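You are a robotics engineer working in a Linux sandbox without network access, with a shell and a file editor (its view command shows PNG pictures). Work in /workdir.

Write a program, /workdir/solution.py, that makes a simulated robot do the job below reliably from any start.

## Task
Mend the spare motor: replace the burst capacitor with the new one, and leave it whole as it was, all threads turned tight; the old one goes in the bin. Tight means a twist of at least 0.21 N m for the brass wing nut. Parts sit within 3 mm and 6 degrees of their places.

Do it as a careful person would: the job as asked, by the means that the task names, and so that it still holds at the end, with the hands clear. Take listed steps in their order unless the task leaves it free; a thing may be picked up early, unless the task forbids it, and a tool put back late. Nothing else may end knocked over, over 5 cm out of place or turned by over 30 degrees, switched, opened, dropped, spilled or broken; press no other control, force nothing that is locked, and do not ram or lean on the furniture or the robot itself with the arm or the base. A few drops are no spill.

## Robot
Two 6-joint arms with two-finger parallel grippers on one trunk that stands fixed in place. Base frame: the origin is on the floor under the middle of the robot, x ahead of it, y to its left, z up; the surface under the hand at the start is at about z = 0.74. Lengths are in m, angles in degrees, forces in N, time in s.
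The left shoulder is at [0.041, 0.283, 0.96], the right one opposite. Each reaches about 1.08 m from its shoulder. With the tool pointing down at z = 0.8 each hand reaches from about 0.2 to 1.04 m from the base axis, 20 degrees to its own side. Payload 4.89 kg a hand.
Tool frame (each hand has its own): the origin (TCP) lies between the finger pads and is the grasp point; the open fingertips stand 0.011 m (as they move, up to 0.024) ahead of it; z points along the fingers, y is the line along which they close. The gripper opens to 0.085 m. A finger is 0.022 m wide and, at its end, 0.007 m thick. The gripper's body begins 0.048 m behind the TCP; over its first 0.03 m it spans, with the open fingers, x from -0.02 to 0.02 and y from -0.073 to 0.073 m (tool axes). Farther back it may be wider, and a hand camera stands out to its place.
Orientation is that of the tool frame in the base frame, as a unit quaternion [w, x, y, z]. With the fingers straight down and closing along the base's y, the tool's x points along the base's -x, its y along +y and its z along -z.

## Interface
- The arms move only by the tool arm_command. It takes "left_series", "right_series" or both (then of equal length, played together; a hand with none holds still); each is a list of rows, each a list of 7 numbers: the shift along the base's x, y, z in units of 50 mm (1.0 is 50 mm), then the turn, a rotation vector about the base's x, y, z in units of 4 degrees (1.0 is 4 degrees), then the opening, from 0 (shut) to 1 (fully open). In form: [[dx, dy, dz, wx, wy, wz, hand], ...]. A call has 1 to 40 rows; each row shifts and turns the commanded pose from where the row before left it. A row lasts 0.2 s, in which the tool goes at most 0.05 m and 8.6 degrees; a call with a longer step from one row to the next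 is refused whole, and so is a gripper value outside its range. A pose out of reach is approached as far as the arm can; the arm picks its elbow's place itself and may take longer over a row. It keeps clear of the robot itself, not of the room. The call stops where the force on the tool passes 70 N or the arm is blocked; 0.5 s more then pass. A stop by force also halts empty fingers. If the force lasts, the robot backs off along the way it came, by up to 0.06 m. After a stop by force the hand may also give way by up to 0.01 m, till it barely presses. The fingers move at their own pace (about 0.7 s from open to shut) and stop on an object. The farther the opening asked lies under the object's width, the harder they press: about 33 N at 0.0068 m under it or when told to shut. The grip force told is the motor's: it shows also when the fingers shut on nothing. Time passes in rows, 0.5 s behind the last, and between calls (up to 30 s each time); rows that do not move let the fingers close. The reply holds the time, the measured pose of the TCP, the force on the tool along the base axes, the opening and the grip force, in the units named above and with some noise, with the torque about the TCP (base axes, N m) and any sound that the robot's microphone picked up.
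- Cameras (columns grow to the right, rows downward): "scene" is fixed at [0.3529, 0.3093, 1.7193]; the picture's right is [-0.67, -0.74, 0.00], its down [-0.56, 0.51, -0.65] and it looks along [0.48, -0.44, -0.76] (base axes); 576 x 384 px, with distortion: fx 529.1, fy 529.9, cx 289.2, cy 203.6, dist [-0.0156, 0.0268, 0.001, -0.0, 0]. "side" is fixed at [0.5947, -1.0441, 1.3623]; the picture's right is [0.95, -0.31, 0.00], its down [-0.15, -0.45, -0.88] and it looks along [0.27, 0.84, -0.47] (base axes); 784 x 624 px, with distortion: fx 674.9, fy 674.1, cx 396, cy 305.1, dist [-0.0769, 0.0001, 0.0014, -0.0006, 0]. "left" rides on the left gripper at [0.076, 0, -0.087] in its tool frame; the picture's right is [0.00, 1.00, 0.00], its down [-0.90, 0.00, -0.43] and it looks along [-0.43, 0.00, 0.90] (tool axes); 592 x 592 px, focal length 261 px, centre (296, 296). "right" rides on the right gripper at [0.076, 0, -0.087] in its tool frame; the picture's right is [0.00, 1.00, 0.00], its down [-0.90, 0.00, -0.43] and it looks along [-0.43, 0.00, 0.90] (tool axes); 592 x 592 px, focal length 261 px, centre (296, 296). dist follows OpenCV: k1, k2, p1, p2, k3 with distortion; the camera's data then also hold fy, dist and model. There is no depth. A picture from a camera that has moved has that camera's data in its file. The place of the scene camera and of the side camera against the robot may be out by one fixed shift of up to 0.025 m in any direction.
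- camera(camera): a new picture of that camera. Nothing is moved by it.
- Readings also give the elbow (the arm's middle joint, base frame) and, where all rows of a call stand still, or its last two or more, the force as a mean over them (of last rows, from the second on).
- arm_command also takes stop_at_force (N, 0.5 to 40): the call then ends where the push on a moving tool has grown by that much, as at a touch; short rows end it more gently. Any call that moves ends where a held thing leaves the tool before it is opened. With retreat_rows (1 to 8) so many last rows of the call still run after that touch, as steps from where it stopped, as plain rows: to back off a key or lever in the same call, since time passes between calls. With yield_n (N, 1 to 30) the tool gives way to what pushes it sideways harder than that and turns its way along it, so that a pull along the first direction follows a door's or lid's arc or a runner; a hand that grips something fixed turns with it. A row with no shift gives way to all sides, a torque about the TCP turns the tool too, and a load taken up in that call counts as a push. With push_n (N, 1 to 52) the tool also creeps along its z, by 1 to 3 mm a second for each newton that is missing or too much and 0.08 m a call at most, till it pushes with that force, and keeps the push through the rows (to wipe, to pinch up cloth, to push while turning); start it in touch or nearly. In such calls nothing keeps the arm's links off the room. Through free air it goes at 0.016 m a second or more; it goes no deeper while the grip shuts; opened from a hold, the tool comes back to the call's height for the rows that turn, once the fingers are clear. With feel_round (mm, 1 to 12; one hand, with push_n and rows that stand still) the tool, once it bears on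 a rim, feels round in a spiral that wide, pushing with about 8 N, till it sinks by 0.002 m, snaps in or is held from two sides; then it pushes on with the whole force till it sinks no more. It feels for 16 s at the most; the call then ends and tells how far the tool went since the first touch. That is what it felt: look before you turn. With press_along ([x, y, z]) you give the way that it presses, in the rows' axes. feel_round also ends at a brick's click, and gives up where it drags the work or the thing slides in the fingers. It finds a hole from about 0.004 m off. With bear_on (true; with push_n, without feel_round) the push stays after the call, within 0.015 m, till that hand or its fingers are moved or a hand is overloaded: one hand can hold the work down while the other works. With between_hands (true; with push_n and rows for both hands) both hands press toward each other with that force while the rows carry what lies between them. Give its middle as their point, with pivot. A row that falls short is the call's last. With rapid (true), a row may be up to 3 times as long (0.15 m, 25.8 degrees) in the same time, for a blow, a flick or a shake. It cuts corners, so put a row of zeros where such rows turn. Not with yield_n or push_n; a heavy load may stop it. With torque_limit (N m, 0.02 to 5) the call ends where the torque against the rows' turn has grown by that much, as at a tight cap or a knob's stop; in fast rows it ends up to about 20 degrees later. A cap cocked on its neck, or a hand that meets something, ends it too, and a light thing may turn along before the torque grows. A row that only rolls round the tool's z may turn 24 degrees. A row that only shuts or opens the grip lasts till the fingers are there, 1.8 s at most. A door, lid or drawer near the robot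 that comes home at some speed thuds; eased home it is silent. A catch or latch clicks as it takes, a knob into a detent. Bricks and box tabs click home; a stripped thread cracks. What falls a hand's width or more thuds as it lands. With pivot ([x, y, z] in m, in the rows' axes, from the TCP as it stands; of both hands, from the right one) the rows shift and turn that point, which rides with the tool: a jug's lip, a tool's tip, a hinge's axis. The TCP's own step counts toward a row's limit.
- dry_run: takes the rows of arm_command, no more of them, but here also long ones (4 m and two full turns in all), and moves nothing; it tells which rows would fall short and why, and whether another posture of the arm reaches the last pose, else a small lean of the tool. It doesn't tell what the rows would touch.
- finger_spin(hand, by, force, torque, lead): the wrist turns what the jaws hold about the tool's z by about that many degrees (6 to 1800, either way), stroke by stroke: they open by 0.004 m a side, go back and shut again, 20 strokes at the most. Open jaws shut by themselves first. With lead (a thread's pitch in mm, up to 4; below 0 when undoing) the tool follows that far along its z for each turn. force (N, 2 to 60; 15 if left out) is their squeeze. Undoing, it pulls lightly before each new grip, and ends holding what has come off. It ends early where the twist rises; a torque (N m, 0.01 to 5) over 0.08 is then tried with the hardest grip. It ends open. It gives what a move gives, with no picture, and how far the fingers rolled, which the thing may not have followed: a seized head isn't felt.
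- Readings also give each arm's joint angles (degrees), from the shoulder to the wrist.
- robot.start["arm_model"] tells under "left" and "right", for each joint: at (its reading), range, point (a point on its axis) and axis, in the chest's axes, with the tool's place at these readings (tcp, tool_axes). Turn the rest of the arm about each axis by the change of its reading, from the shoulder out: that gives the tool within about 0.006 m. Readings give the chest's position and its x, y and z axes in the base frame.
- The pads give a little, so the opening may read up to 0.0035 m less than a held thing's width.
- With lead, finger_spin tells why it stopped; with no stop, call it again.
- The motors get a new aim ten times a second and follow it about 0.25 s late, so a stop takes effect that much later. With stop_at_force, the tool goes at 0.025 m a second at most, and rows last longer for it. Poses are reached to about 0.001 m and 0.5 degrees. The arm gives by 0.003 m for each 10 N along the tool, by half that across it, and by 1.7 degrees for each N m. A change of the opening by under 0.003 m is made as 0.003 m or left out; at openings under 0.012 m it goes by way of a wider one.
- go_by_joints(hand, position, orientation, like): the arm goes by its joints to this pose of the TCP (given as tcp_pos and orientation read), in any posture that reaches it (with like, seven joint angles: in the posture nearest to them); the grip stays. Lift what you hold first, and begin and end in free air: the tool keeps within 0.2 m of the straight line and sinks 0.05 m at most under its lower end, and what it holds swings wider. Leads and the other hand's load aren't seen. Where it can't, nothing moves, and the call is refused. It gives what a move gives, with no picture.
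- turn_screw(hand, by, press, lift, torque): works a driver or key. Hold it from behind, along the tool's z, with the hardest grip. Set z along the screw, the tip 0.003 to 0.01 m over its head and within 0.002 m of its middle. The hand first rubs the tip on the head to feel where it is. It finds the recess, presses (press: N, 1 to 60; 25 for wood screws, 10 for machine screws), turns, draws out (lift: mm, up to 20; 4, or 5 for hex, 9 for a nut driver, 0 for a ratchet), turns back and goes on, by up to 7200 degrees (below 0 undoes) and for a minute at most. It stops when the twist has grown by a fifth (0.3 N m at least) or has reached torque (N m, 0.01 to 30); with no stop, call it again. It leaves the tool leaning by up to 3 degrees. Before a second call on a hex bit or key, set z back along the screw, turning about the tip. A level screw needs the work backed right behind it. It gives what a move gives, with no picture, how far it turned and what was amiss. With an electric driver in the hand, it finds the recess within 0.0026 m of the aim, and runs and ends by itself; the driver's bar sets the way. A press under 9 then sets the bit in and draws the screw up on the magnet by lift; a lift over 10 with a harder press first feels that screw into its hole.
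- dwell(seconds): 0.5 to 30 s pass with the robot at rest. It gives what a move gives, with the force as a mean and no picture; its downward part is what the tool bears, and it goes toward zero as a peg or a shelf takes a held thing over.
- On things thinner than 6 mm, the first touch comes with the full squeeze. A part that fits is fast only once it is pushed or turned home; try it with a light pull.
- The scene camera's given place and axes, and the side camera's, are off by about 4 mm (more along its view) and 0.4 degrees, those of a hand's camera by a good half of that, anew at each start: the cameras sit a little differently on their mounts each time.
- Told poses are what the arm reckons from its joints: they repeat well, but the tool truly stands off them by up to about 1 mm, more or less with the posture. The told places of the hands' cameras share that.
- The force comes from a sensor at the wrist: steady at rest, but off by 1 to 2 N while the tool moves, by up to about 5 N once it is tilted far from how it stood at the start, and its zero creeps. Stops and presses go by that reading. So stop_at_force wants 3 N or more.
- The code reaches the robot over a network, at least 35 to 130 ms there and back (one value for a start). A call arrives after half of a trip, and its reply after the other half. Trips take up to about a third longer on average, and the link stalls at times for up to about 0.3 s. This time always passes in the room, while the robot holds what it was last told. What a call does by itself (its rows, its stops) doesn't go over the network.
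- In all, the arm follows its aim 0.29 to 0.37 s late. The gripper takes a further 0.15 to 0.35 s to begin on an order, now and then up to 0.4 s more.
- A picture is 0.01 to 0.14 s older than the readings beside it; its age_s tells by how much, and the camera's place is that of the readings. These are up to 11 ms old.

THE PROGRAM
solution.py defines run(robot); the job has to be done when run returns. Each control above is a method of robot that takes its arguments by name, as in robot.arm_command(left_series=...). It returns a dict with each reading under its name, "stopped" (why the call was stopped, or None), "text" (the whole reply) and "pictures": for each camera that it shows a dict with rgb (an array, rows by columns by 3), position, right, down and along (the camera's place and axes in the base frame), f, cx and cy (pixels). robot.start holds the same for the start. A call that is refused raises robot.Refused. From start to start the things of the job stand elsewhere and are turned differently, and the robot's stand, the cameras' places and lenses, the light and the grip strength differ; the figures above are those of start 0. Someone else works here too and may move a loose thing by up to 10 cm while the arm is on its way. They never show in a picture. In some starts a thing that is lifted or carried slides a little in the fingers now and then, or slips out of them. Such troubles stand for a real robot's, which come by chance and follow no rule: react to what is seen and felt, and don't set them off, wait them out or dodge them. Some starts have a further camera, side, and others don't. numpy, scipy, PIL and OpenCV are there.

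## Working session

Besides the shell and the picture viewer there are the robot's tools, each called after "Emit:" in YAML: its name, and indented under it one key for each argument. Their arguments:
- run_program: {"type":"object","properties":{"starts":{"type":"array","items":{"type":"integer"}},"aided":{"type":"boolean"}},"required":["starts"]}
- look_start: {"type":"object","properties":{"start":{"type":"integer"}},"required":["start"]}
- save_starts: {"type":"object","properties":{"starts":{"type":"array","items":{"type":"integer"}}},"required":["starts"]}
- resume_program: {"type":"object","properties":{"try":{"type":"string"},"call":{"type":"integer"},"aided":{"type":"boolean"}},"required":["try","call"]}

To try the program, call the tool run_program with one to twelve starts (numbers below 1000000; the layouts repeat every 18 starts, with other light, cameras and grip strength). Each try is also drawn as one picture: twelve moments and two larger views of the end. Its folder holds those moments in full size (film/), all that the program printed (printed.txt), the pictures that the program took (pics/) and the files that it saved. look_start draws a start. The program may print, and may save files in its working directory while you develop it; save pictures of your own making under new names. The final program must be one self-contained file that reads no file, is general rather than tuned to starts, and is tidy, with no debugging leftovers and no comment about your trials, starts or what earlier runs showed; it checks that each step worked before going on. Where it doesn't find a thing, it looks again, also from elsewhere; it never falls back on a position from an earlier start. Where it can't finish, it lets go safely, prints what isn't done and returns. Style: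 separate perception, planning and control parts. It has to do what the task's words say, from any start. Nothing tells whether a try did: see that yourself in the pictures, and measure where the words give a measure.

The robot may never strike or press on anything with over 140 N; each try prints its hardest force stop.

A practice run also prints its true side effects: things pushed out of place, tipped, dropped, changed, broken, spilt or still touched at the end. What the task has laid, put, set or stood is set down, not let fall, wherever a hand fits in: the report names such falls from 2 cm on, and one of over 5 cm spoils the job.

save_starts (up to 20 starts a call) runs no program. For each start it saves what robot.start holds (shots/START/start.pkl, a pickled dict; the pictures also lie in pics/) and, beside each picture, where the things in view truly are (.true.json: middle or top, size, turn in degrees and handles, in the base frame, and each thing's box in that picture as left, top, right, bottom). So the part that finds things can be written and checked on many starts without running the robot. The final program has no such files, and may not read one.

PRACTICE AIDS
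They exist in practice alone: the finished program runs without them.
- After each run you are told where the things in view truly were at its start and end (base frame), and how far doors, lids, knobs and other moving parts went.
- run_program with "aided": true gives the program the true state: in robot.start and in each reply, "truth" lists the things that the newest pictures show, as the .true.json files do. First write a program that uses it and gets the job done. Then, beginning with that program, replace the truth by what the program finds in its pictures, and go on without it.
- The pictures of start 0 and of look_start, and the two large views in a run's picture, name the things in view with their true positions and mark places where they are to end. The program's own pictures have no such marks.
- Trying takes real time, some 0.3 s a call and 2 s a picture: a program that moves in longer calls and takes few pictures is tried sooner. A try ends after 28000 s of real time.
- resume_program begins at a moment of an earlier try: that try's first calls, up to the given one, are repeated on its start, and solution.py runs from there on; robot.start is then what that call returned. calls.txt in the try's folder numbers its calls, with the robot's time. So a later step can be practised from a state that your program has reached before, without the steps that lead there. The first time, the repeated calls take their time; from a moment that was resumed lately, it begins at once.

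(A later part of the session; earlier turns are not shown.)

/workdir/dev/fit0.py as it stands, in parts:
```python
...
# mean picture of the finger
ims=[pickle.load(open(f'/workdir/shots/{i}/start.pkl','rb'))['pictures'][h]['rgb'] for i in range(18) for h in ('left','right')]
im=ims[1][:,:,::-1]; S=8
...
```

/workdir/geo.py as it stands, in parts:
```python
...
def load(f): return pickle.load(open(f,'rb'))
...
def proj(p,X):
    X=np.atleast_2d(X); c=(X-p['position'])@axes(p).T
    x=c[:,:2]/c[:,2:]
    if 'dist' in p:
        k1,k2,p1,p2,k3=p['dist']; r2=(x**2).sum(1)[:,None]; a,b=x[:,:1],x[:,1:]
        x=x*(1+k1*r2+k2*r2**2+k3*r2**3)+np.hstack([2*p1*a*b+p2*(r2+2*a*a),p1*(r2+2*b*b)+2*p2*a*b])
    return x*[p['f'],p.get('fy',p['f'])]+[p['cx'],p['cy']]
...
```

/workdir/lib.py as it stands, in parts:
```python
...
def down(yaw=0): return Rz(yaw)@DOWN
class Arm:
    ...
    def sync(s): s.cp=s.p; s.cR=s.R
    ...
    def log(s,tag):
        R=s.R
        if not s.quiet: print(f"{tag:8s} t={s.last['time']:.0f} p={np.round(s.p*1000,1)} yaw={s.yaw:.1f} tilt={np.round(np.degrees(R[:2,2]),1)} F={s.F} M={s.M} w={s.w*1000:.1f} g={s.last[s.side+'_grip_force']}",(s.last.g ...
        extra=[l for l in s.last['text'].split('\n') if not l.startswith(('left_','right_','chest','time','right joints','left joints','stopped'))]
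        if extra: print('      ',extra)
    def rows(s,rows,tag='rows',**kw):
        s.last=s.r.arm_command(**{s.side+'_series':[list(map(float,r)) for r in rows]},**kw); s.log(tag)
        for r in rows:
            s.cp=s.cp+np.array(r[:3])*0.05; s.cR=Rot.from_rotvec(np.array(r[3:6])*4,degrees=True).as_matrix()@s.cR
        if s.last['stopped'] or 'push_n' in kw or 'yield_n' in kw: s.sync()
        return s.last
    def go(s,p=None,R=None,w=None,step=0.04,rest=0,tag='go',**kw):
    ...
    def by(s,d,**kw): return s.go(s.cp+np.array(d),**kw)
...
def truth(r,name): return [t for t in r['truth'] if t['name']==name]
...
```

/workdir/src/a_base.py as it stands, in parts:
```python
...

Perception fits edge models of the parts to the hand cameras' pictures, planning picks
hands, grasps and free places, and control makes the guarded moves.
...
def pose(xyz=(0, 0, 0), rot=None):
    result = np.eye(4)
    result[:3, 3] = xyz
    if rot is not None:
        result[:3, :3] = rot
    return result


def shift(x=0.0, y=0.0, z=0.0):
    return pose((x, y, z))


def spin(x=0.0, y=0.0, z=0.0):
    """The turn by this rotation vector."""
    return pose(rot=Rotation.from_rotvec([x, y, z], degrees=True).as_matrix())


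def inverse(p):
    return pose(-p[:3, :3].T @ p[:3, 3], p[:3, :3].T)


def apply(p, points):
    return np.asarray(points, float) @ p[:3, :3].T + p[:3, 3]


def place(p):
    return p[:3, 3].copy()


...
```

View /workdir/v/a.png

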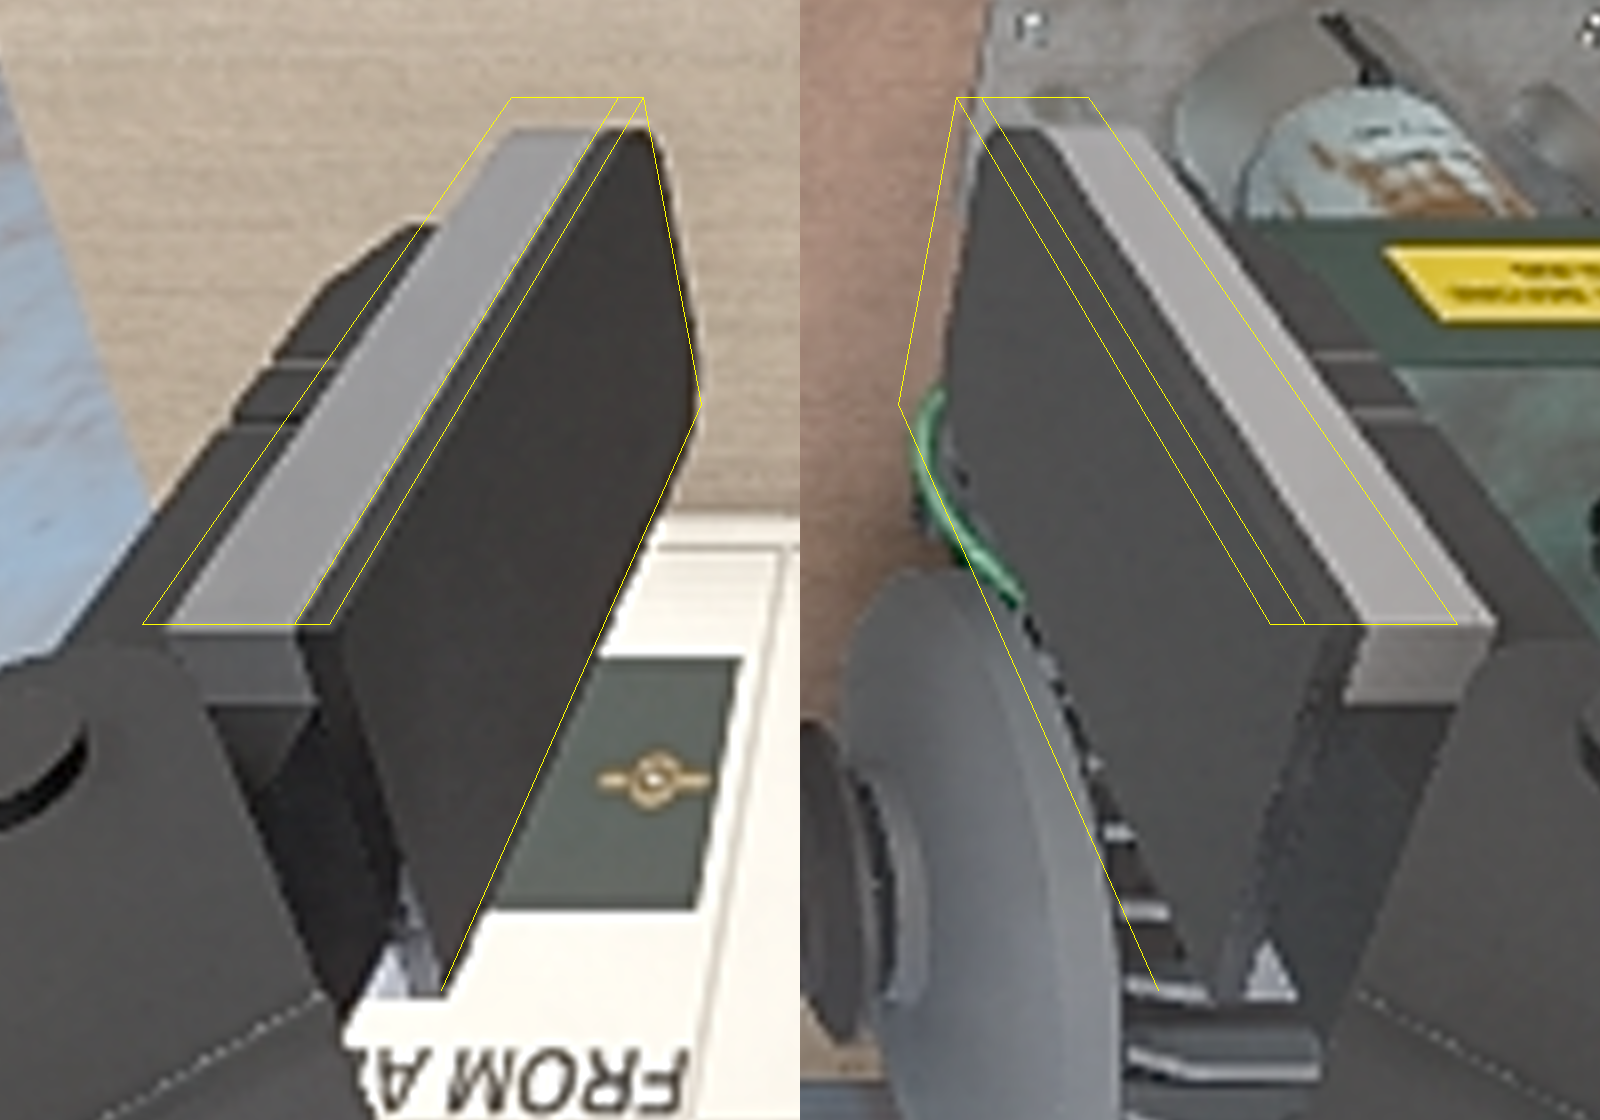

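```bash
cd /workdir; cat > src/b_fit.py <<'E'
# ======================================================================================
# Perception: pictures and edge fitting
# ======================================================================================

CAMERA_MOUNT = pose((0.0756, 0, -0.087)) @ spin(y=-25.5) @ spin(z=90)


def finger_tip(opening):
    """How far the fingertips stand ahead of the TCP; they draw back as the jaws open."""
    return np.interp(opening, [0, 0.02, 0.04, 0.06, 0.085], [0.024, 0.0237, 0.022, 0.0185, 0.011])


def corners(low, high):
    return np.array(list(itertools.product(*zip(low, high))), float)


class View:
    """A hand camera's picture, with the poses that the hand and the camera had."""

    def __init__(self, picture, tool, mount, opening):
        self.rgb = np.asarray(picture["rgb"])[:, :, :3]
        self.focal = picture["f"]
        self.centre = np.array([picture["cx"], picture["cy"]]) - 0.5
        self.size = np.array(self.rgb.shape[1::-1])
        self.tool, self.camera, self.opening = tool, tool @ mount, opening
        self.eye = place(self.camera)
        self.tone = np.log(self.rgb.astype(np.float32) + 25)
        self.clear = self._clear_of_gripper()
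        self._tensors = {}

    def project(self, points):
        local = (np.asarray(points) - self.eye) @ self.camera[:3, :3]
        return local[..., :2] / np.maximum(local[..., 2:], 0.005) * self.focal + self.centre

    def rays(self, pixels):
        flat = (np.asarray(pixels, float) - self.centre) / self.focal
        return np.concatenate([flat, np.ones_like(flat[..., :1])], -1) @ self.camera[:3, :3].T

    def on_level(self, pixels, z):
        rays = self.rays(pixels)
        return self.eye + rays * (z - self.eye[2]) / np.minimum(rays[..., 2:], -1e-6)

    def shows(self, pixels):
        """Which pixels lie in the picture and are not covered by the gripper."""
        spot = np.clip(np.rint(pixels), 0, self.size - 1).astype(int)
        return self.clear[spot[..., 1], spot[..., 0]]

    @staticmethod
    def sample(image, pixels):
        pixels = np.clip(pixels, -9, 9999).astype(np.float32)
        flat = pixels.reshape(-1, 2)
        padded = np.pad(flat, ((0, -len(flat) % 1024 or 1024), (0, 0))).reshape(-1, 1024, 2)
        values = cv2.remap(image, padded, None, cv2.INTER_LINEAR, borderMode=cv2.BORDER_REPLICATE)
        return values.reshape((-1,) + image.shape[2:])[:len(flat)].reshape(pixels.shape[:-1] + image.shape[2:])

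    def contrast(self, pixels, normals, blur):
        """The squared colour gradient across the given direction, less that along it."""
        if blur not in self._tensors:
            smooth = cv2.GaussianBlur(self.tone, (0, 0), blur)
            du, dv = (cv2.Scharr(smooth, cv2.CV_32F, *d) / 32 for d in ((1, 0), (0, 1)))
            self._tensors[blur] = np.dstack([(du * du - dv * dv).mean(2), 2 * (du * dv).mean(2)])
        tensor = self.sample(self._tensors[blur], pixels)
        nu, nv = normals[..., 0], normals[..., 1]
        return np.maximum(tensor[..., 0] * (nu * nu - nv * nv) + tensor[..., 1] * 2 * nu * nv, 0)

    def _clear_of_gripper(self):
        half, tip = self.opening / 2, finger_tip(self.opening)
        blocks = [corners((-0.038, -0.038, -0.085), (0.036, 0.038, -0.066))]
        for side in (-1, 1):
            pad = corners((-0.0115, side * (half - 0.0003), tip - 0.038), (0.0115, side * (half + 0.008), tip))
            back = corners((-0.008, side * (half + 0.007), tip - 0.038), (0.008, side * (half + 0.015), tip - 0.004))
            joint = corners((-0.02, side * half, tip - 0.05), (0.02, side * (half + 0.03), tip - 0.037))
            root = corners((-0.02, side * 0.004, -0.085), (0.02, side * 0.075, -0.06))
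            blocks += [pad, back, np.vstack([joint, root])]
        mask = np.zeros(self.size[::-1], np.uint8)
        mask[2:-2, 2:-2] = 1
        for block in blocks:
            pixels = np.clip(self.project(apply(self.tool, block)), -2000, 2000)
            cv2.fillConvexPoly(mask, cv2.convexHull(np.rint(pixels).astype(np.int32)), 0)
        return mask > 0


# An edge model is a function from the eye's place, in the part's own frame, to the edges
# seen from there: rows of a point and a direction.

def line(a, b, step=1.5 * MM):
    a, b = np.array(a, float), np.array(b, float)
    length = np.linalg.norm(b - a)
    count = max(int(length / step), 2)
    along = (np.arange(count)[:, None] + 0.5) / count
    return np.hstack([a + along * (b - a), np.tile((b - a) / length, (count, 1))])


def ring(centre, radius, step=1.5 * MM):
    angle = np.linspace(0, 2 * np.pi, max(int(2 * np.pi * radius / step), 16), endpoint=False)
    cos, sin, zero = np.cos(angle), np.sin(angle), np.zeros_like(angle)
    return np.hstack([centre + radius * np.c_[cos, sin, zero], np.c_[-sin, cos, zero]])


def box_edges(low, high, eye, step=1.5 * MM):
    bounds = np.array([low, high], float)
    facing = np.array([eye < bounds[0], eye > bounds[1]])
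    edges = [np.zeros((0, 6))]
    for axis, i, j in itertools.product(range(3), (0, 1), (0, 1)):
        first, second = (axis + 1) % 3, (axis + 2) % 3
        if facing[i, first] or facing[j, second]:
            ends = bounds.copy()
            ends[:, first], ends[:, second] = bounds[i, first], bounds[j, second]
            edges.append(line(*ends, step))
    return np.vstack(edges)


def cylinder_edges(centre, radius, bottom, top, eye, step=1.5 * MM):
    """The rims and flanks of an upright cylinder."""
    centre = np.array(centre, float)
    toward = eye[:2] - centre
    distance = np.linalg.norm(toward)
    edges = [np.zeros((0, 6))]
    for z, whole in ((top, eye[2] > top), (bottom, eye[2] < bottom)):
        rim = ring((*centre, z), radius, step)
        edges.append(rim if whole else rim[(rim[:, :2] - centre) @ toward > radius ** 2])
    if distance > radius * 1.05:
        for side in (-1, 1):
            angle = np.arctan2(toward[1], toward[0]) + side * np.arccos(radius / distance)
            flank = centre + radius * np.array([np.cos(angle), np.sin(angle)])
            edges.append(line((*flank, bottom), (*flank, top), step))
    return np.vstack(edges)


def behind_box(edges, low, high, eye):
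    """Which edge points the box hides from the eye."""
    way = eye - edges[:, :3]
    way[np.abs(way) < 1e-9] = 1e-9
    cuts = (np.array([low, high])[:, None] - edges[:, :3]) / way
    enter, leave = cuts.min(0).max(1), cuts.max(0).min(1)
    return np.maximum(enter, 0) < np.minimum(leave, 1)


def behind_cylinder(edges, centre, radius, bottom, top, eye):
    """Which edge points the upright cylinder hides from the eye."""
    start, way = edges[:, :3] - (*centre, 0), eye - edges[:, :3]
    cuts = np.clip(np.sort((np.array([bottom, top]) - start[:, 2:]) / (way[:, 2:] + 1e-9), 1), 0, 1)
    nearest = -(start[:, :2] * way[:, :2]).sum(1) / ((way[:, :2] ** 2).sum(1) + 1e-12)
    nearest = np.clip(nearest, cuts[:, 0], cuts[:, 1])
    inside = np.linalg.norm(start[:, :2] + nearest[:, None] * way[:, :2], axis=1) < radius
    return inside & (cuts[:, 1] > cuts[:, 0])


def edge_pixels(view, edges, where):
    """Pixels and unit normals of edge points, for one pose or a stack of poses."""
    turned = np.swapaxes(where[..., :3, :3], -1, -2)
    points = edges[:, :3] @ turned + where[..., None, :3, 3]
    pixels = view.project(points)
    along = view.project(points + 0.1 * MM * edges[:, 3:] @ turned) - pixels
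    along /= np.linalg.norm(along, axis=-1, keepdims=True) + 1e-9
    return pixels, np.stack([-along[..., 1], along[..., 0]], -1)


def edge_strength(contrast, blur):
    """From 0 on a plain surface to 1 on a clear edge."""
    return contrast / (contrast + (0.045 / (blur + 0.4)) ** 2)


def nudged(where, change):
    """The pose moved by [x, y, z, turn x, turn y, turn z] in its own axes."""
    return where @ shift(*change[:3]) @ spin(*change[3:])


def fit_edges(model, views, guess, slack, reach=4.0, masked=True):
    """Pull a pose onto the pictures' edges.

    slack is how far each of its six freedoms is expected to be off, reach how many pixels.
    Returns the pose and the share of the model's edges that were found.
    """
    slack = np.array(slack, float)
    free = np.flatnonzero(slack)
    change, found = np.zeros(6), 0.0
    offsets = np.arange(-2 * reach - 1, 2 * reach + 1.1, 0.5)
    for spread in [*np.geomspace(reach, 0.8, 7), 0.8, 0.8]:
        where = nudged(guess, change)
        probes = np.array([nudged(guess, change + 0.01 * slack * (np.arange(6) == k)) for k in free])
        normal, right = np.eye(len(free)), -change[free] / slack[free]
        hits = []
        for view in views:
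            edges = model(apply(inverse(where), view.eye))
            if masked:
                edges = edges[view.shows(edge_pixels(view, edges, where)[0])]
            if len(edges) < 5:
                continue
            pixels, normals = edge_pixels(view, edges, where)
            miss, trust = nearest_edges(view, pixels, normals, offsets, spread)
            slopes = 100 * ((edge_pixels(view, edges, probes)[0] - pixels) * normals).sum(-1)
            normal += (slopes * trust) @ slopes.T
            right += (slopes * trust) @ miss
            hits.append(trust)
        if not hits:
            return guess, 0.0
        change[free] += np.linalg.solve(normal, right) * slack[free]
        found = float(np.concatenate(hits).mean())
    return nudged(guess, change), found


def nearest_edges(view, pixels, normals, offsets, spread, blur=0.7):
    """For each model point: how far across it the picture's edge lies, and how surely."""
    contrast = view.contrast(pixels[:, None] + offsets[:, None] * normals[:, None], normals[:, None], blur)
    before, here, after = np.sqrt(contrast[:, :-2]), np.sqrt(contrast[:, 1:-1]), np.sqrt(contrast[:, 2:])
    peak = (here >= before) & (here > after)
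    across = offsets[1:-1] + peak * 0.25 * (after - before) / np.maximum(2 * here - before - after, 1e-9)
    weight = peak * edge_strength(contrast[:, 1:-1], blur) * np.exp(-0.5 * (across / spread) ** 2)
    total = weight.sum(1)
    return (weight * across).sum(1) / (total + 1e-9), np.minimum(total, 1)


def rank_poses(model, views, candidates, blur, masked=True):
    """How well each of a stack of nearby poses lies on the pictures' edges."""
    middle = candidates[len(candidates) // 2]
    total, count = np.zeros(len(candidates)), np.zeros(len(candidates))
    for view in views:
        edges = model(apply(inverse(middle), view.eye))
        edges = edges[::len(edges) // 150 + 1]
        for start in range(0, len(candidates), 2000):
            part = slice(start, start + 2000)
            pixels, normals = edge_pixels(view, edges, candidates[part])
            shown = view.shows(pixels) if masked else np.ones(pixels.shape[:2])
            total[part] += (edge_strength(view.contrast(pixels, normals, blur), blur / 3) * shown).sum(1)
            count[part] += shown.sum(1)
    return total / (count + 0.1 * count.max() + 1)


def around(where, spans, steps):
    """A stack of poses on a grid about a pose; spans and steps as for nudged."""
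    axes = [np.arange(-round(span / step), round(span / step) + 1) * step if span else [0.0]
            for span, step in zip(spans, steps)]
    changes = np.array(list(itertools.product(*axes)))
    stack = np.tile(np.eye(4), (len(changes), 1, 1))
    stack[:, :3, :3] = Rotation.from_rotvec(changes[:, 3:], degrees=True).as_matrix()
    stack[:, :3, 3] = changes[:, :3]
    return where @ stack


def search_edges(model, views, guess, spans, steps, slack, blur=1.2, tries=4, masked=True):
    """Try a grid of poses about the guess and refine the best few."""
    candidates = around(guess, spans, steps)
    scores = rank_poses(model, views, candidates, blur, masked)
    results = []
    for _ in range(tries):
        best = candidates[np.argmax(scores)]
        results.append(fit_edges(model, views, best, slack, 1.5 * blur, masked))
        near = np.linalg.norm(candidates[:, :3, 3] - best[:3, 3], axis=1) < 1.8 * max(steps[:3])
        alike = np.abs(candidates[:, :3, :3] - best[:3, :3]).max((1, 2)) < 1.8 * np.radians(max(steps[3:])) + 1e-9
        scores = np.where(near & alike, -1, scores)
    return max(results, key=lambda result: result[1])


E
cat > dev/common.py <<'E'
import sys,pickle,glob,os,json,time
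for _f in sorted(glob.glob('/workdir/src/[a-y]_*.py')): exec(compile(open(_f).read(),_f,'exec'))
np.set_printoptions(suppress=True,precision=2,linewidth=200)
def cam_pose(p): return pose(p['position'],np.array([p['right'],p['down'],p['along']]).T)
def draw(view,model,where,S=4,pad=15,masked=True,gamma=0.75,col=(0,255,255),extra=()):
    e=model(apply(inverse(where),view.eye)); px,n=edge_pixels(view,e,where)
    ok=view.shows(px) if masked else np.ones(len(px),bool)
    inb=((px>0)&(px<view.size)).all(1)
    if not inb.any(): return np.zeros((50,50,3),np.uint8)
    lo=np.maximum(px[inb].min(0)-pad,0).astype(int); hi=np.minimum(px[inb].max(0)+pad,view.size).astype(int)
    im=(255*(view.rgb[lo[1]:hi[1],lo[0]:hi[0],::-1]/255.)**gamma).astype(np.uint8)
    im=cv2.resize(im,None,fx=S,fy=S,interpolation=cv2.INTER_CUBIC)
    for p,o in zip(px,ok):
        q=(p-lo+0.5)*S
        cv2.circle(im,(int(q[0]),int(q[1])),1 if S>2.5 else 0,col if o else (255,0,255),-1)
    return im
def sheet(ims,cols,out,cell=None,labels=None):
    if cell:
        ims=[cv2.resize(i,None,fx=min(cell[0]/i.shape[1],cell[1]/i.shape[0]),fy=min(cell[0]/i.shape[1],cell[1]/i.shape[0]),interpolation=cv2.INTER_AREA) for i in ims]
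    h=max(i.shape[0] for i in ims); w=max(i.shape[1] for i in ims); rows=(len(ims)+cols-1)//cols
    M=np.zeros((rows*h,cols*w,3),np.uint8)
    for k,i in enumerate(ims):
        M[k//cols*h:k//cols*h+i.shape[0],k%cols*w:k%cols*w+i.shape[1]]=i
        if labels: cv2.putText(M,str(labels[k]),(k%cols*w+3,k//cols*h+12),0,0.42,(255,255,0),1)
    cv2.imwrite('/workdir/v/'+out+'.png',M)
def vec(p): return np.r_[p[:3,3]*1000,Rotation.from_matrix(p[:3,:3]).as_rotvec(degrees=True)]
E
cat > dev/fit1.py <<'E'
exec(open('/workdir/dev/common.py').read())
S=[pickle.load(open(f'/workdir/shots/{i}/start.pkl','rb')) for i in range(18)]
V=[View(s['pictures'][h],np.eye(4),CAMERA_MOUNT,s[h+'_width']) for s in S for h in ('left','right')]
g=dict(yi=42.6,yr=44.3,yo=50.0,tip=11.0,rear=-26.5,xf=-11.0,xn=11.0,tip2=11.0)
def parts(g):
    out=[]
    for s in (-1,1):
        L=lambda a,b: line(np.array(a)*[1,s,1]*MM,np.array(b)*[1,s,1]*MM,0.8*MM)
        out+=[L((g['xf'],g['yi'],-20),(g['xf'],g['yi'],7)),L((-7,g['yi'],g['tip']),(7,g['yi'],g['tip'])),
          L((g['xn'],g['yr'],-25),(g['xn'],g['yr'],7)),L((g['xn'],g['yo'],-25),(g['xn'],g['yo'],7)),
          L((g['xn'],44,g['tip2']),(g['xn'],49,g['tip2'])),L((g['xn'],45,g['rear']),(g['xn'],49.5,g['rear']))]
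    return out
C=shift(*CAMERA_MOUNT[:3,3])
keys=['xf','tip','yr','yo','tip2','rear']
for it in range(6):
    P=parts(g); E=np.vstack(P); E[:,:3]-=C[:3,3]; idx=np.concatenate([[k%6]*len(p) for k,p in enumerate(P)])
    model=lambda eye:E
    D=[];res=[];Q=[]
    for v in V:
        w,q=search_edges(model,[v],C,[.004,.004,.003,0,0,0],[.0007,.0007,.001,1,1,1],[.002,.002,.002,.25,.25,.25],masked=False,tries=2)
        D.append(vec(inverse(C)@w)); Q.append(q)
        px,n=edge_pixels(v,E,w); m,t=nearest_edges(v,px,n,np.arange(-5,5.1,.5),1.5)
        r=[]
        for k,key in enumerate(keys):
            g2=dict(g); g2[key]+=0.001; E2=np.vstack(parts(g2))
            if len(E2)!=len(E): r.append(0); continue
            E2[:,:3]-=C[:3,3]; J=((edge_pixels(v,E2,w)[0]-px)*n).sum(1)/0.001*(idx==k)
            r.append((J*t*m).sum()/((J*J*t).sum()+1e-9))
        res.append(r)
    D=np.array(D);res=np.array(res)
    print(it,{k:round(x,2) for k,x in g.items()},'mean',D.mean(0),'sd',D.std(0),'q',np.min(Q).round(2),np.mean(Q).round(2),'res',np.median(res,0),res.std(0))
    for k,key in enumerate(keys): g[key]+=np.median(res[:,k])*1.2
print(np.c_[D,Q][:12])
sheet([draw(v,model,nudged(C,d*[MM,MM,MM,1,1,1]),S=3,masked=False) for v,d in list(zip(V,D))[:4]],2,'a')
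E
time python dev/fit1.py
```

```text
0 {'yi': 42.6, 'yr': 44.3, 'yo': 50.0, 'tip': 11.0, 'rear': -26.5, 'xf': -11.0, 'xn': 11.0, 'tip2': 11.0} mean [-0.02  0.16 -0.3   0.02 -0.04 -0.  ] sd [1.53 1.54 2.2  0.12 0.09 0.12] q 0.63 0.68 res [ 0.64 -0.21  0.01 -0.25 -0.59  0.26] [0.26 0.17 0.04 0.1  0.69 0.21]
1 {'yi': 42.6, 'yr': np.float64(44.31), 'yo': np.float64(49.69), 'tip': np.float64(10.74), 'rear': np.float64(-26.19), 'xf': np.float64(-10.23), 'xn': 11.0, 'tip2': np.float64(10.29)} mean [ 0.08  0.17 -0.16  0.04 -0.07 -0.  ] sd [1.5  1.48 2.26 0.11 0.08 0.08] q 0.73 0.84 res [-0.04 -0.06 -0.03 -0.03 -0.94  0.02] [0.18 0.1  0.06 0.05 0.58 0.06]
2 {'yi': 42.6, 'yr': np.float64(44.27), 'yo': np.float64(49.66), 'tip': np.float64(10.67), 'rear': np.float64(-26.16), 'xf': np.float64(-10.29), 'xn': 11.0, 'tip2': np.float64(9.16)} mean [ 0.16  0.14 -0.19  0.04 -0.11 -0.02] sd [1.49 1.48 2.25 0.11 0.07 0.08] q 0.74 0.85 res [-0.03  0.1  -0.03 -0.03 -0.74  0.02] [0.18 0.1  0.06 0.05 0.27 0.06]
3 {'yi': 42.6, 'yr': np.float64(44.24), 'yo': np.float64(49.63), 'tip': np.float64(10.79), 'rear': np.float64(-26.14), 'xf': np.float64(-10.32), 'xn': 11.0, 'tip2': np.float64(8.28)} mean [ 0.17  0.14 -0.27  0.04 -0.08 -0.02] sd [1.48 1.48 2.26 0.11 0.08 0.09] q 0.75 0.86 res [-0.05 -0.   -0.03 -0.03 -0.11  0.01] [0.18 0.11 0.06 0.05 0.18 0.06]
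4 {'yi': 42.6, 'yr': np.float64(44.2), 'yo': np.float64(49.59), 'tip': np.float64(10.79), 'rear': np.float64(-26.13), 'xf': np.float64(-10.37), 'xn': 11.0, 'tip2': np.float64(8.14)} mean [ 0.18  0.14 -0.33  0.04 -0.05 -0.02] sd [1.48 1.48 2.26 0.11 0.08 0.09] q 0.75 0.86 res [-0.04  0.03 -0.03 -0.03 -0.05 -0.03] [0.17 0.12 0.06 0.05 0.17 0.05]
5 {'yi': 42.6, 'yr': np.float64(44.17), 'yo': np.float64(49.55), 'tip': np.float64(10.82), 'rear': np.float64(-26.16), 'xf': np.float64(-10.43), 'xn': 11.0, 'tip2': np.float64(8.08)} mean [ 0.24  0.14 -0.35  0.04 -0.05 -0.02] sd [1.48 1.48 2.26 0.11 0.08 0.09] q 0.75 0.86 res [-0.04  0.02 -0.03 -0.03 -0.05 -0.02] [0.17 0.12 0.06 0.05 0.17 0.05]
[[ 2.36 -3.23 -0.8   0.04  0.   -0.06  0.86]
 [ 1.1   1.13 -1.66  0.04  0.04 -0.09  0.84]
 [ 2.71 -0.83 -4.19  0.02 -0.03  0.    0.89]
 [ 0.69  2.65 -1.6  -0.15 -0.08  0.07  0.88]
 [ 1.15  0.71 -5.2   0.14  0.04 -0.1   0.88]
 [-4.01  0.69  1.97  0.02 -0.07 -0.1   0.85]
 [-2.16  2.1  -1.87 -0.09 -0.11  0.03  0.9 ]
 [-1.33 -0.25 -1.97  0.25  0.04 -0.15  0.81]
 [ 0.23  1.11 -3.8   0.13 -0.02 -0.06  0.83]
 [-0.41  1.55  1.64 -0.19 -0.12 -0.04  0.86]
 [ 1.26 -1.53 -0.47  0.07 -0.09 -0.1   0.87]
 [-0.3  -1.04  0.34  0.08 -0.12  0.06  0.81]]
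real	0m13.280s
user	0m11.266s
sys	0m1.018s
```

View /workdir/v/a.png

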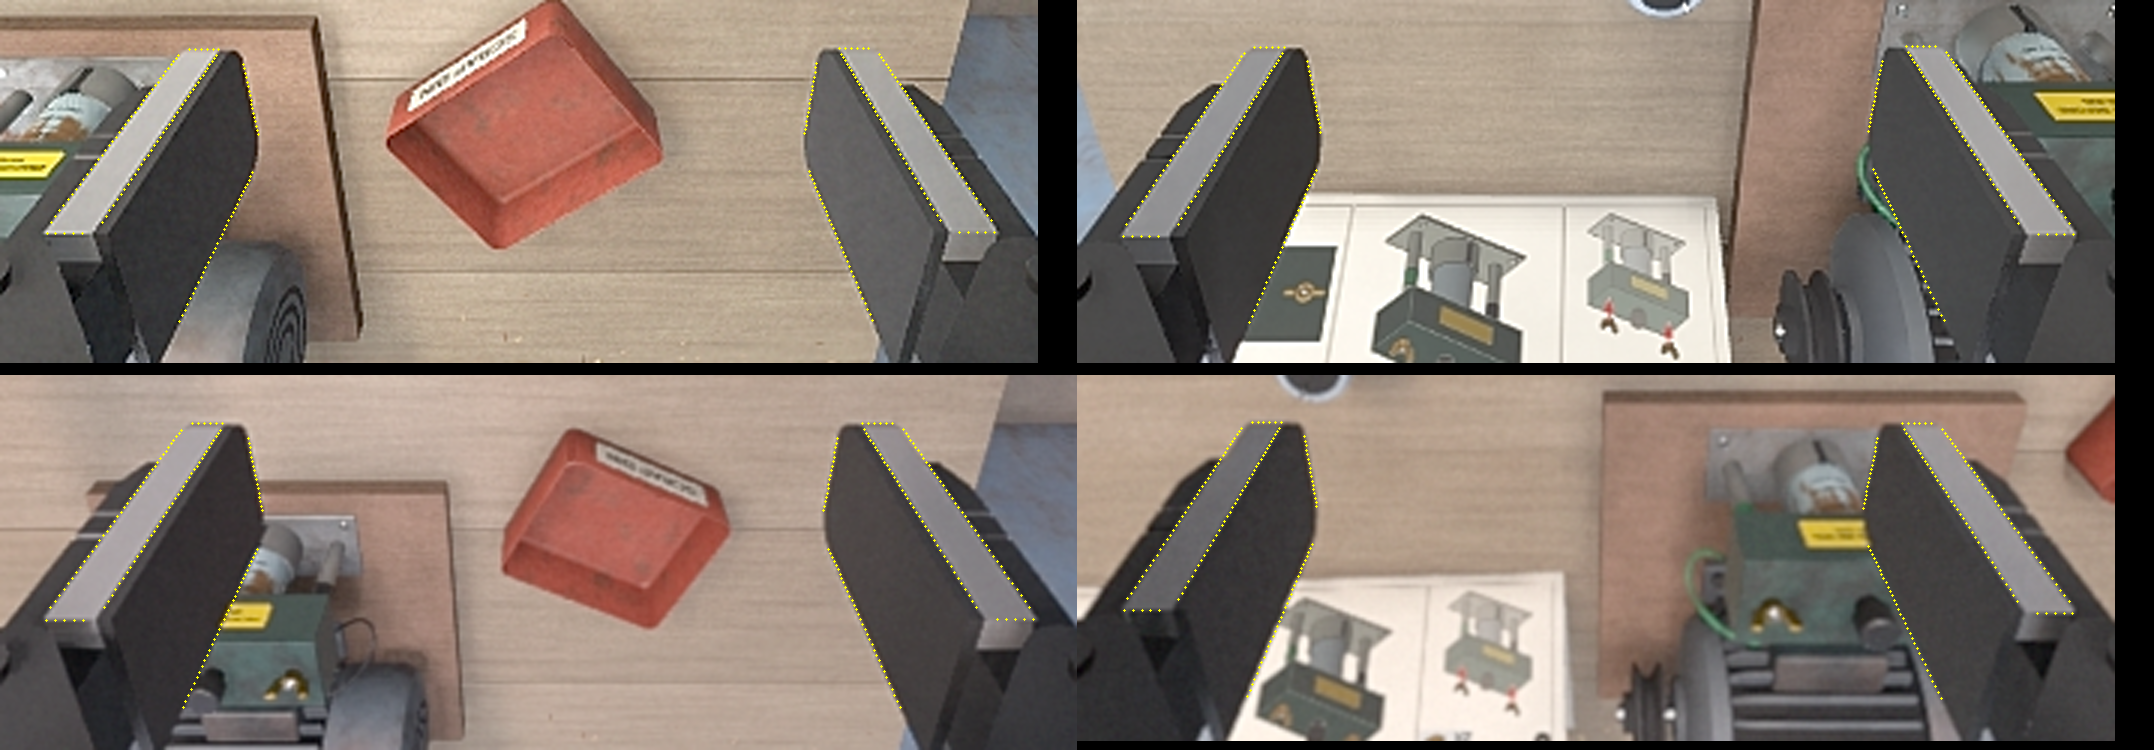

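```bash
cd /workdir; grep -n "camera" runs/012_start4/calls.txt | tail -4 | cut -c1-150; head -3 runs/012_start4/calls.txt | cut -c1-200; cat > e11.py <<'E'
def run(robot):
    a=Arm(robot,'right'); a.quiet=True
    S=np.array([0.7554,-0.107])
    def st(): return [ (t['centre'],t['yaw'],t['tilt']) for t in truth(a.last,'brass wing nut') if t['centre'][2]>0.8]
    for off in [(0.002,0),(-0.002,0.001),(0,0.0025),(0.001,-0.001),(0,0)]:
        a.sync(); a.go([*(S+off),0.935],down(90)); a.by([0,0,-0.015],stop_at_force=4,step=0.002); print(off,a.p,a.F,st())
        t=a.last['time']
        a.rows([[0]*6+[0]]*3,push_n=8,feel_round=4)
        print('  ->',a.last['time']-t,a.p,a.F,st(),a.last['stopped'],[l for l in a.last['text'].split('\n') if not l.startswith(('left_','right_','chest','time','right joints','left joints','stopped'))])
        a.sync(); a.by([0,0,0.012],step=0.003); print('   up',a.p,st())
E
cat lib.py e11.py > solution.py
```

```text
299:299 486.3 s camera
312:312 503.2 s camera
315:315 506.6 s camera
318:318 511.7 s camera
1 3.3 s arm_command
2 4.9 s arm_command
3 8.0 s arm_command
```

Emit:
resume_program:
  try: "012_start4"
  call: 317
  aided: true

```text
start 4: the program ran to its end; ended at 566 s after 20 calls; force stops 0; side effects: start nut is still touched; picture: runs/013_start4/film.png
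truly, at the start (base frame, m): new capacitor middle [0.8, -0.256, 0.789], turned -29.0 degrees; green terminal hood middle [0.755, -0.05, 0.881], turned -90.0 degrees; brass wing nut middle [0.755, 0.006, 0.9], turned -90.0 degrees; brass wing nut middle [0.755, -0.106, 0.9], turned -90.0 degrees; burst capacitor middle [0.753, -0.05, 0.813], turned -90.0 degrees; scrap tray top [0.838, 0.278, 0.744], turned -89.0 degrees; green motor lead middle [0.81, -0.105, 0.829]; black motor lead middle [0.81, 0.004, 0.829]
truly, at the end (base frame, m): new capacitor middle [0.753, -0.051, 0.813], turned -90.0 degrees; green terminal hood middle [0.754, -0.05, 0.881], turned -90.0 degrees; black push-on terminal middle [0.764, 0.06, 0.772], turned -91.0 degrees; green push-on terminal middle [0.765, -0.159, 0.772], turned -89.0 degrees; brass wing nut middle [0.619, -0.129, 0.749], turned -179.0 degrees; brass wing nut middle [0.755, -0.106, 0.918], turned 99.0 degrees; burst capacitor middle [0.677, 0.12, 0.789], turned -89.0 degrees; scrap tray top [0.838, 0.278, 0.744], turned -89.0 degrees; green motor lead middle [0.83, -0.132, 0.796]; black motor lead middle [0.829, 0.034, 0.795]; capacitor leaflet middle [0.988, -0.436, 0.873], turned -88.0 degrees; bin middle [0.838, 0.278, 0.765], turned -89.0 degrees
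 0.755  -0.1066  0.924 ] [ 0.5 -0.5  1.2] [([0.755, -0.106, 0.906], 93.0, 0)] stopped in row 3 (right hand): it sank and bears again, or is held from two sides; the commanded pose is now the measured one ['the right tool went since the first touch: [-0.0022, 0.0005, -0.005]']
   up [ 0.7555 -0.1068  0.9361] [([0.755, -0.106, 0.918], 93.0, 0)]
(-0.002, 0.001) [ 0.7536 -0.106   0.929 ] [ 0.2 -0.5  1.4] [([0.753, -0.106, 0.911], 93.0, 1)]
       ['the right tool went since the first touch: [0.0019, -0.0008, -0.005]']
  -> 7.5 [ 0.7554 -0.107   0.9239] [ 0.  -0.8  1.3] [([0.755, -0.106, 0.906], 92.0, 0)] stopped in row 3 (right hand): it sank and bears again, or is held from two sides; the commanded pose is now the measured one ['the right tool went since the first touch: [0.0019, -0.0008, -0.005]']
   up [ 0.7554 -0.1068  0.9354] [([0.755, -0.106, 0.917], 92.0, 0)]
(0, 0.0025) [ 0.7554 -0.1044  0.9291] [ 0.4 -0.3  1. ] [([0.755, -0.104, 0.911], 92.0, 0)]
       ['the right tool went since the first touch: [-0.0001, -0.0027, -0.005]']
  -> 8.200000000000045 [ 0.7554 -0.1069  0.9241] [-0.1 -0.6  1.7] [([0.755, -0.106, 0.906], 92.0, 0)] stopped in row 3 (right hand): it sank and bears again, or is held from two sides; the commanded pose is now the measured one ['the right tool went since the first touch: [-0.0001, -0.0027, -0.005]']
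   up [ 0.7554 -0.107   0.9357] [([0.755, -0.106, 0.918], 92.0, 0)]
(0.001, -0.001) [ 0.7565 -0.1077  0.9286] [-0.2 -0.7  0.8] [([0.756, -0.107, 0.911], 92.0, 1)]
       ['the right tool went since the first touch: [-0.0008, -0.0003, -0.0046]']
  -> 5.899999999999977 [ 0.7555 -0.1078  0.9237] [0.7 0.5 0.6] [([0.755, -0.106, 0.906], 94.0, 0)] stopped in row 3 (right hand): it sank and bears again, or is held from two sides; the commanded pose is now the measured one ['the right tool went since the first touch: [-0.0008, -0.0003, -0.0046]']
   up [ 0.7553 -0.1082  0.9361] [([0.755, -0.107, 0.918], 94.0, 0)]
(0, 0) [ 0.7554 -0.1065  0.9283] [ 0.1 -0.5 -0.1] [([0.755, -0.105, 0.91], 94.0, 1)]
       ['the right tool went since the first touch: [-0.0002, -0.0001, -0.0001]']
  -> 4.399999999999977 [ 0.7552 -0.1071  0.9239] [ 0.9 -0.2  1.2] [([0.755, -0.106, 0.906], 99.0, 0)] stopped in row 3 (right hand): it sank and bears again, or is held from two sides; the commanded pose is now the measured one ['the right tool went since the first touch: [-0.0002, -0.0001, -0.0001]']
   up [ 0.7554 -0.1072  0.9359] [([0.755, -0.106, 0.918], 99.0, 0)]
```

```bash
cd /workdir; cat > e12.py <<'E'
def run(robot):
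    a=Arm(robot,'right'); a.log('start'); a.quiet=True
    S=np.array([0.755,-0.0627])
    def st(): return [ (t['centre'],t['yaw'],t['tilt']) for t in truth(a.last,'green push-on terminal')]
    ex=lambda:[l for l in a.last['text'].split('\n') if not l.startswith(('left_','right_','chest','time','right joints','left joints','stopped'))]
    for off,F in [((0.0025,0),8),((-0.0025,0.001),8),((0.001,-0.004),8),((0.002,0.0),35)]:
        a.sync(); a.go([*(S+off),0.905],down(90)); a.by([0,0,-0.02],stop_at_force=4,step=0.002); print(off,a.p,a.F,st())
        t=a.last['time']
        a.rows([[0]*6+[0]]*3,push_n=F,feel_round=4)
        print('  ->',round(a.last['time']-t),a.p,a.F,st(),a.last['stopped'][:80],ex())
        a.sync(); a.by([0,0,0.018],step=0.003); print('   up',a.p,st(),ex())
E
cat lib.py e12.py > solution.py
```

```text
(no output)
```

Emit:
resume_program:
  try: "006_start4"
  call: 195
  aided: true

```text
start 4: the program ran to its end; ended at 399 s after 16 calls; force stops 0; side effects: start plug green is still touched; picture: runs/014_start4/film.png
truly, at the start (base frame, m): new capacitor middle [0.8, -0.256, 0.789], turned -29.0 degrees; green terminal hood middle [0.755, -0.05, 0.881], turned -90.0 degrees; brass wing nut middle [0.755, 0.006, 0.9], turned -90.0 degrees; brass wing nut middle [0.755, -0.106, 0.9], turned -90.0 degrees; burst capacitor middle [0.753, -0.05, 0.813], turned -90.0 degrees; scrap tray top [0.838, 0.278, 0.744], turned -89.0 degrees; green motor lead middle [0.81, -0.105, 0.829]; black motor lead middle [0.81, 0.004, 0.829]
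truly, at the end (base frame, m): new capacitor middle [0.8, -0.256, 0.789], turned -29.0 degrees; green terminal hood middle [0.65, -0.38, 0.773], turned -90.0 degrees; black push-on terminal middle [0.755, -0.038, 0.866], turned -90.0 degrees; green push-on terminal middle [0.756, -0.062, 0.884], turned -90.0 degrees; brass wing nut middle [0.619, -0.129, 0.749], turned -179.0 degrees; brass wing nut middle [0.619, -0.2, 0.749], turned -21.0 degrees; burst capacitor middle [0.753, -0.051, 0.813], turned -90.0 degrees; scrap tray top [0.838, 0.278, 0.744], turned -89.0 degrees; green motor lead middle [0.807, -0.103, 0.839]; black motor lead middle [0.81, 0.004, 0.829]; bin middle [0.838, 0.278, 0.765], turned -89.0 degrees; capacitor leaflet middle [0.988, -0.436, 0.873], turned -88.0 degrees
start    t=351 p=[756.1 -62.6 913.1] yaw=89.9 tilt=[-0.2 -0.5] F=[ 0.  -0.2  0. ] M=[0.03 0.   0.  ] w=10.0 g=33.2 
(0.0025, 0) [ 0.757  -0.0622  0.8969] [-0.2 -0.5  0.4] [([0.757, -0.062, 0.873], -90.0, 0)]
       ['the right tool went since the first touch: [-0.0014, -0.0012, 0.0002]']
  -> 7 [ 0.7551 -0.0635  0.8908] [1.5 1.5 1. ] [([0.755, -0.063, 0.867], -90.0, 2)] stopped in row 3 (right hand): it sank and bears again, or is held from two side ['the right tool went since the first touch: [-0.0014, -0.0012, 0.0002]']
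   up [ 0.7545 -0.064   0.9083] [([0.754, -0.063, 0.884], -90.0, 2)] []
(-0.0025, 0.001) [ 0.7528 -0.062   0.8988] [ 0.2 -0.1  0.9] [([0.752, -0.062, 0.875], -90.0, 1)]
       ['the right tool went since the first touch: [0.0033, -0.0007, -0.0083]']
  -> 6 [ 0.7561 -0.0628  0.8908] [-0.3 -0.3  1.3] [([0.755, -0.063, 0.867], -90.0, 1)] stopped in row 3 (right hand): it sank and bears again, or is held from two side ['the right tool went since the first touch: [0.0033, -0.0007, -0.0083]']
   up [ 0.7559 -0.0629  0.9079] [([0.755, -0.063, 0.884], -90.0, 1)] []
(0.001, -0.004) [ 0.7568 -0.0663  0.8989] [ 0.2 -0.6  1.2] [([0.756, -0.066, 0.875], -90.0, 0)]
       ['the right tool went since the first touch: [-0.001, 0.0026, -0.0081]']
  -> 6 [ 0.756  -0.0636  0.8905] [ 0.3 -0.5  1.3] [([0.755, -0.063, 0.867], -90.0, 2)] stopped in row 3 (right hand): it sank and bears again, or is held from two side ['the right tool went since the first touch: [-0.001, 0.0026, -0.0081]']
   up [ 0.7559 -0.0634  0.9086] [([0.755, -0.063, 0.885], -90.0, 2)] []
(0.002, 0.0) [ 0.7562 -0.0626  0.8905] [-1.1 -0.3  0.6] [([0.756, -0.062, 0.867], -90.0, 0)]
       ['the right tool went since the first touch: [-0.0011, -0.0003, -0.0012]', 'heard: snap']
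  -> 8 [ 0.755  -0.0629  0.8893] [-0.3 -0.8  1.6] [([0.755, -0.062, 0.866], -90.0, 0)] stopped in row 3 (right hand): it sank and bears again, or is held from two side ['the right tool went since the first touch: [-0.0011, -0.0003, -0.0012]', 'heard: snap']
       ['heard: pop']
   up [ 0.7558 -0.0628  0.9073] [([0.756, -0.062, 0.884], -90.0, 0)] ['heard: pop']
```

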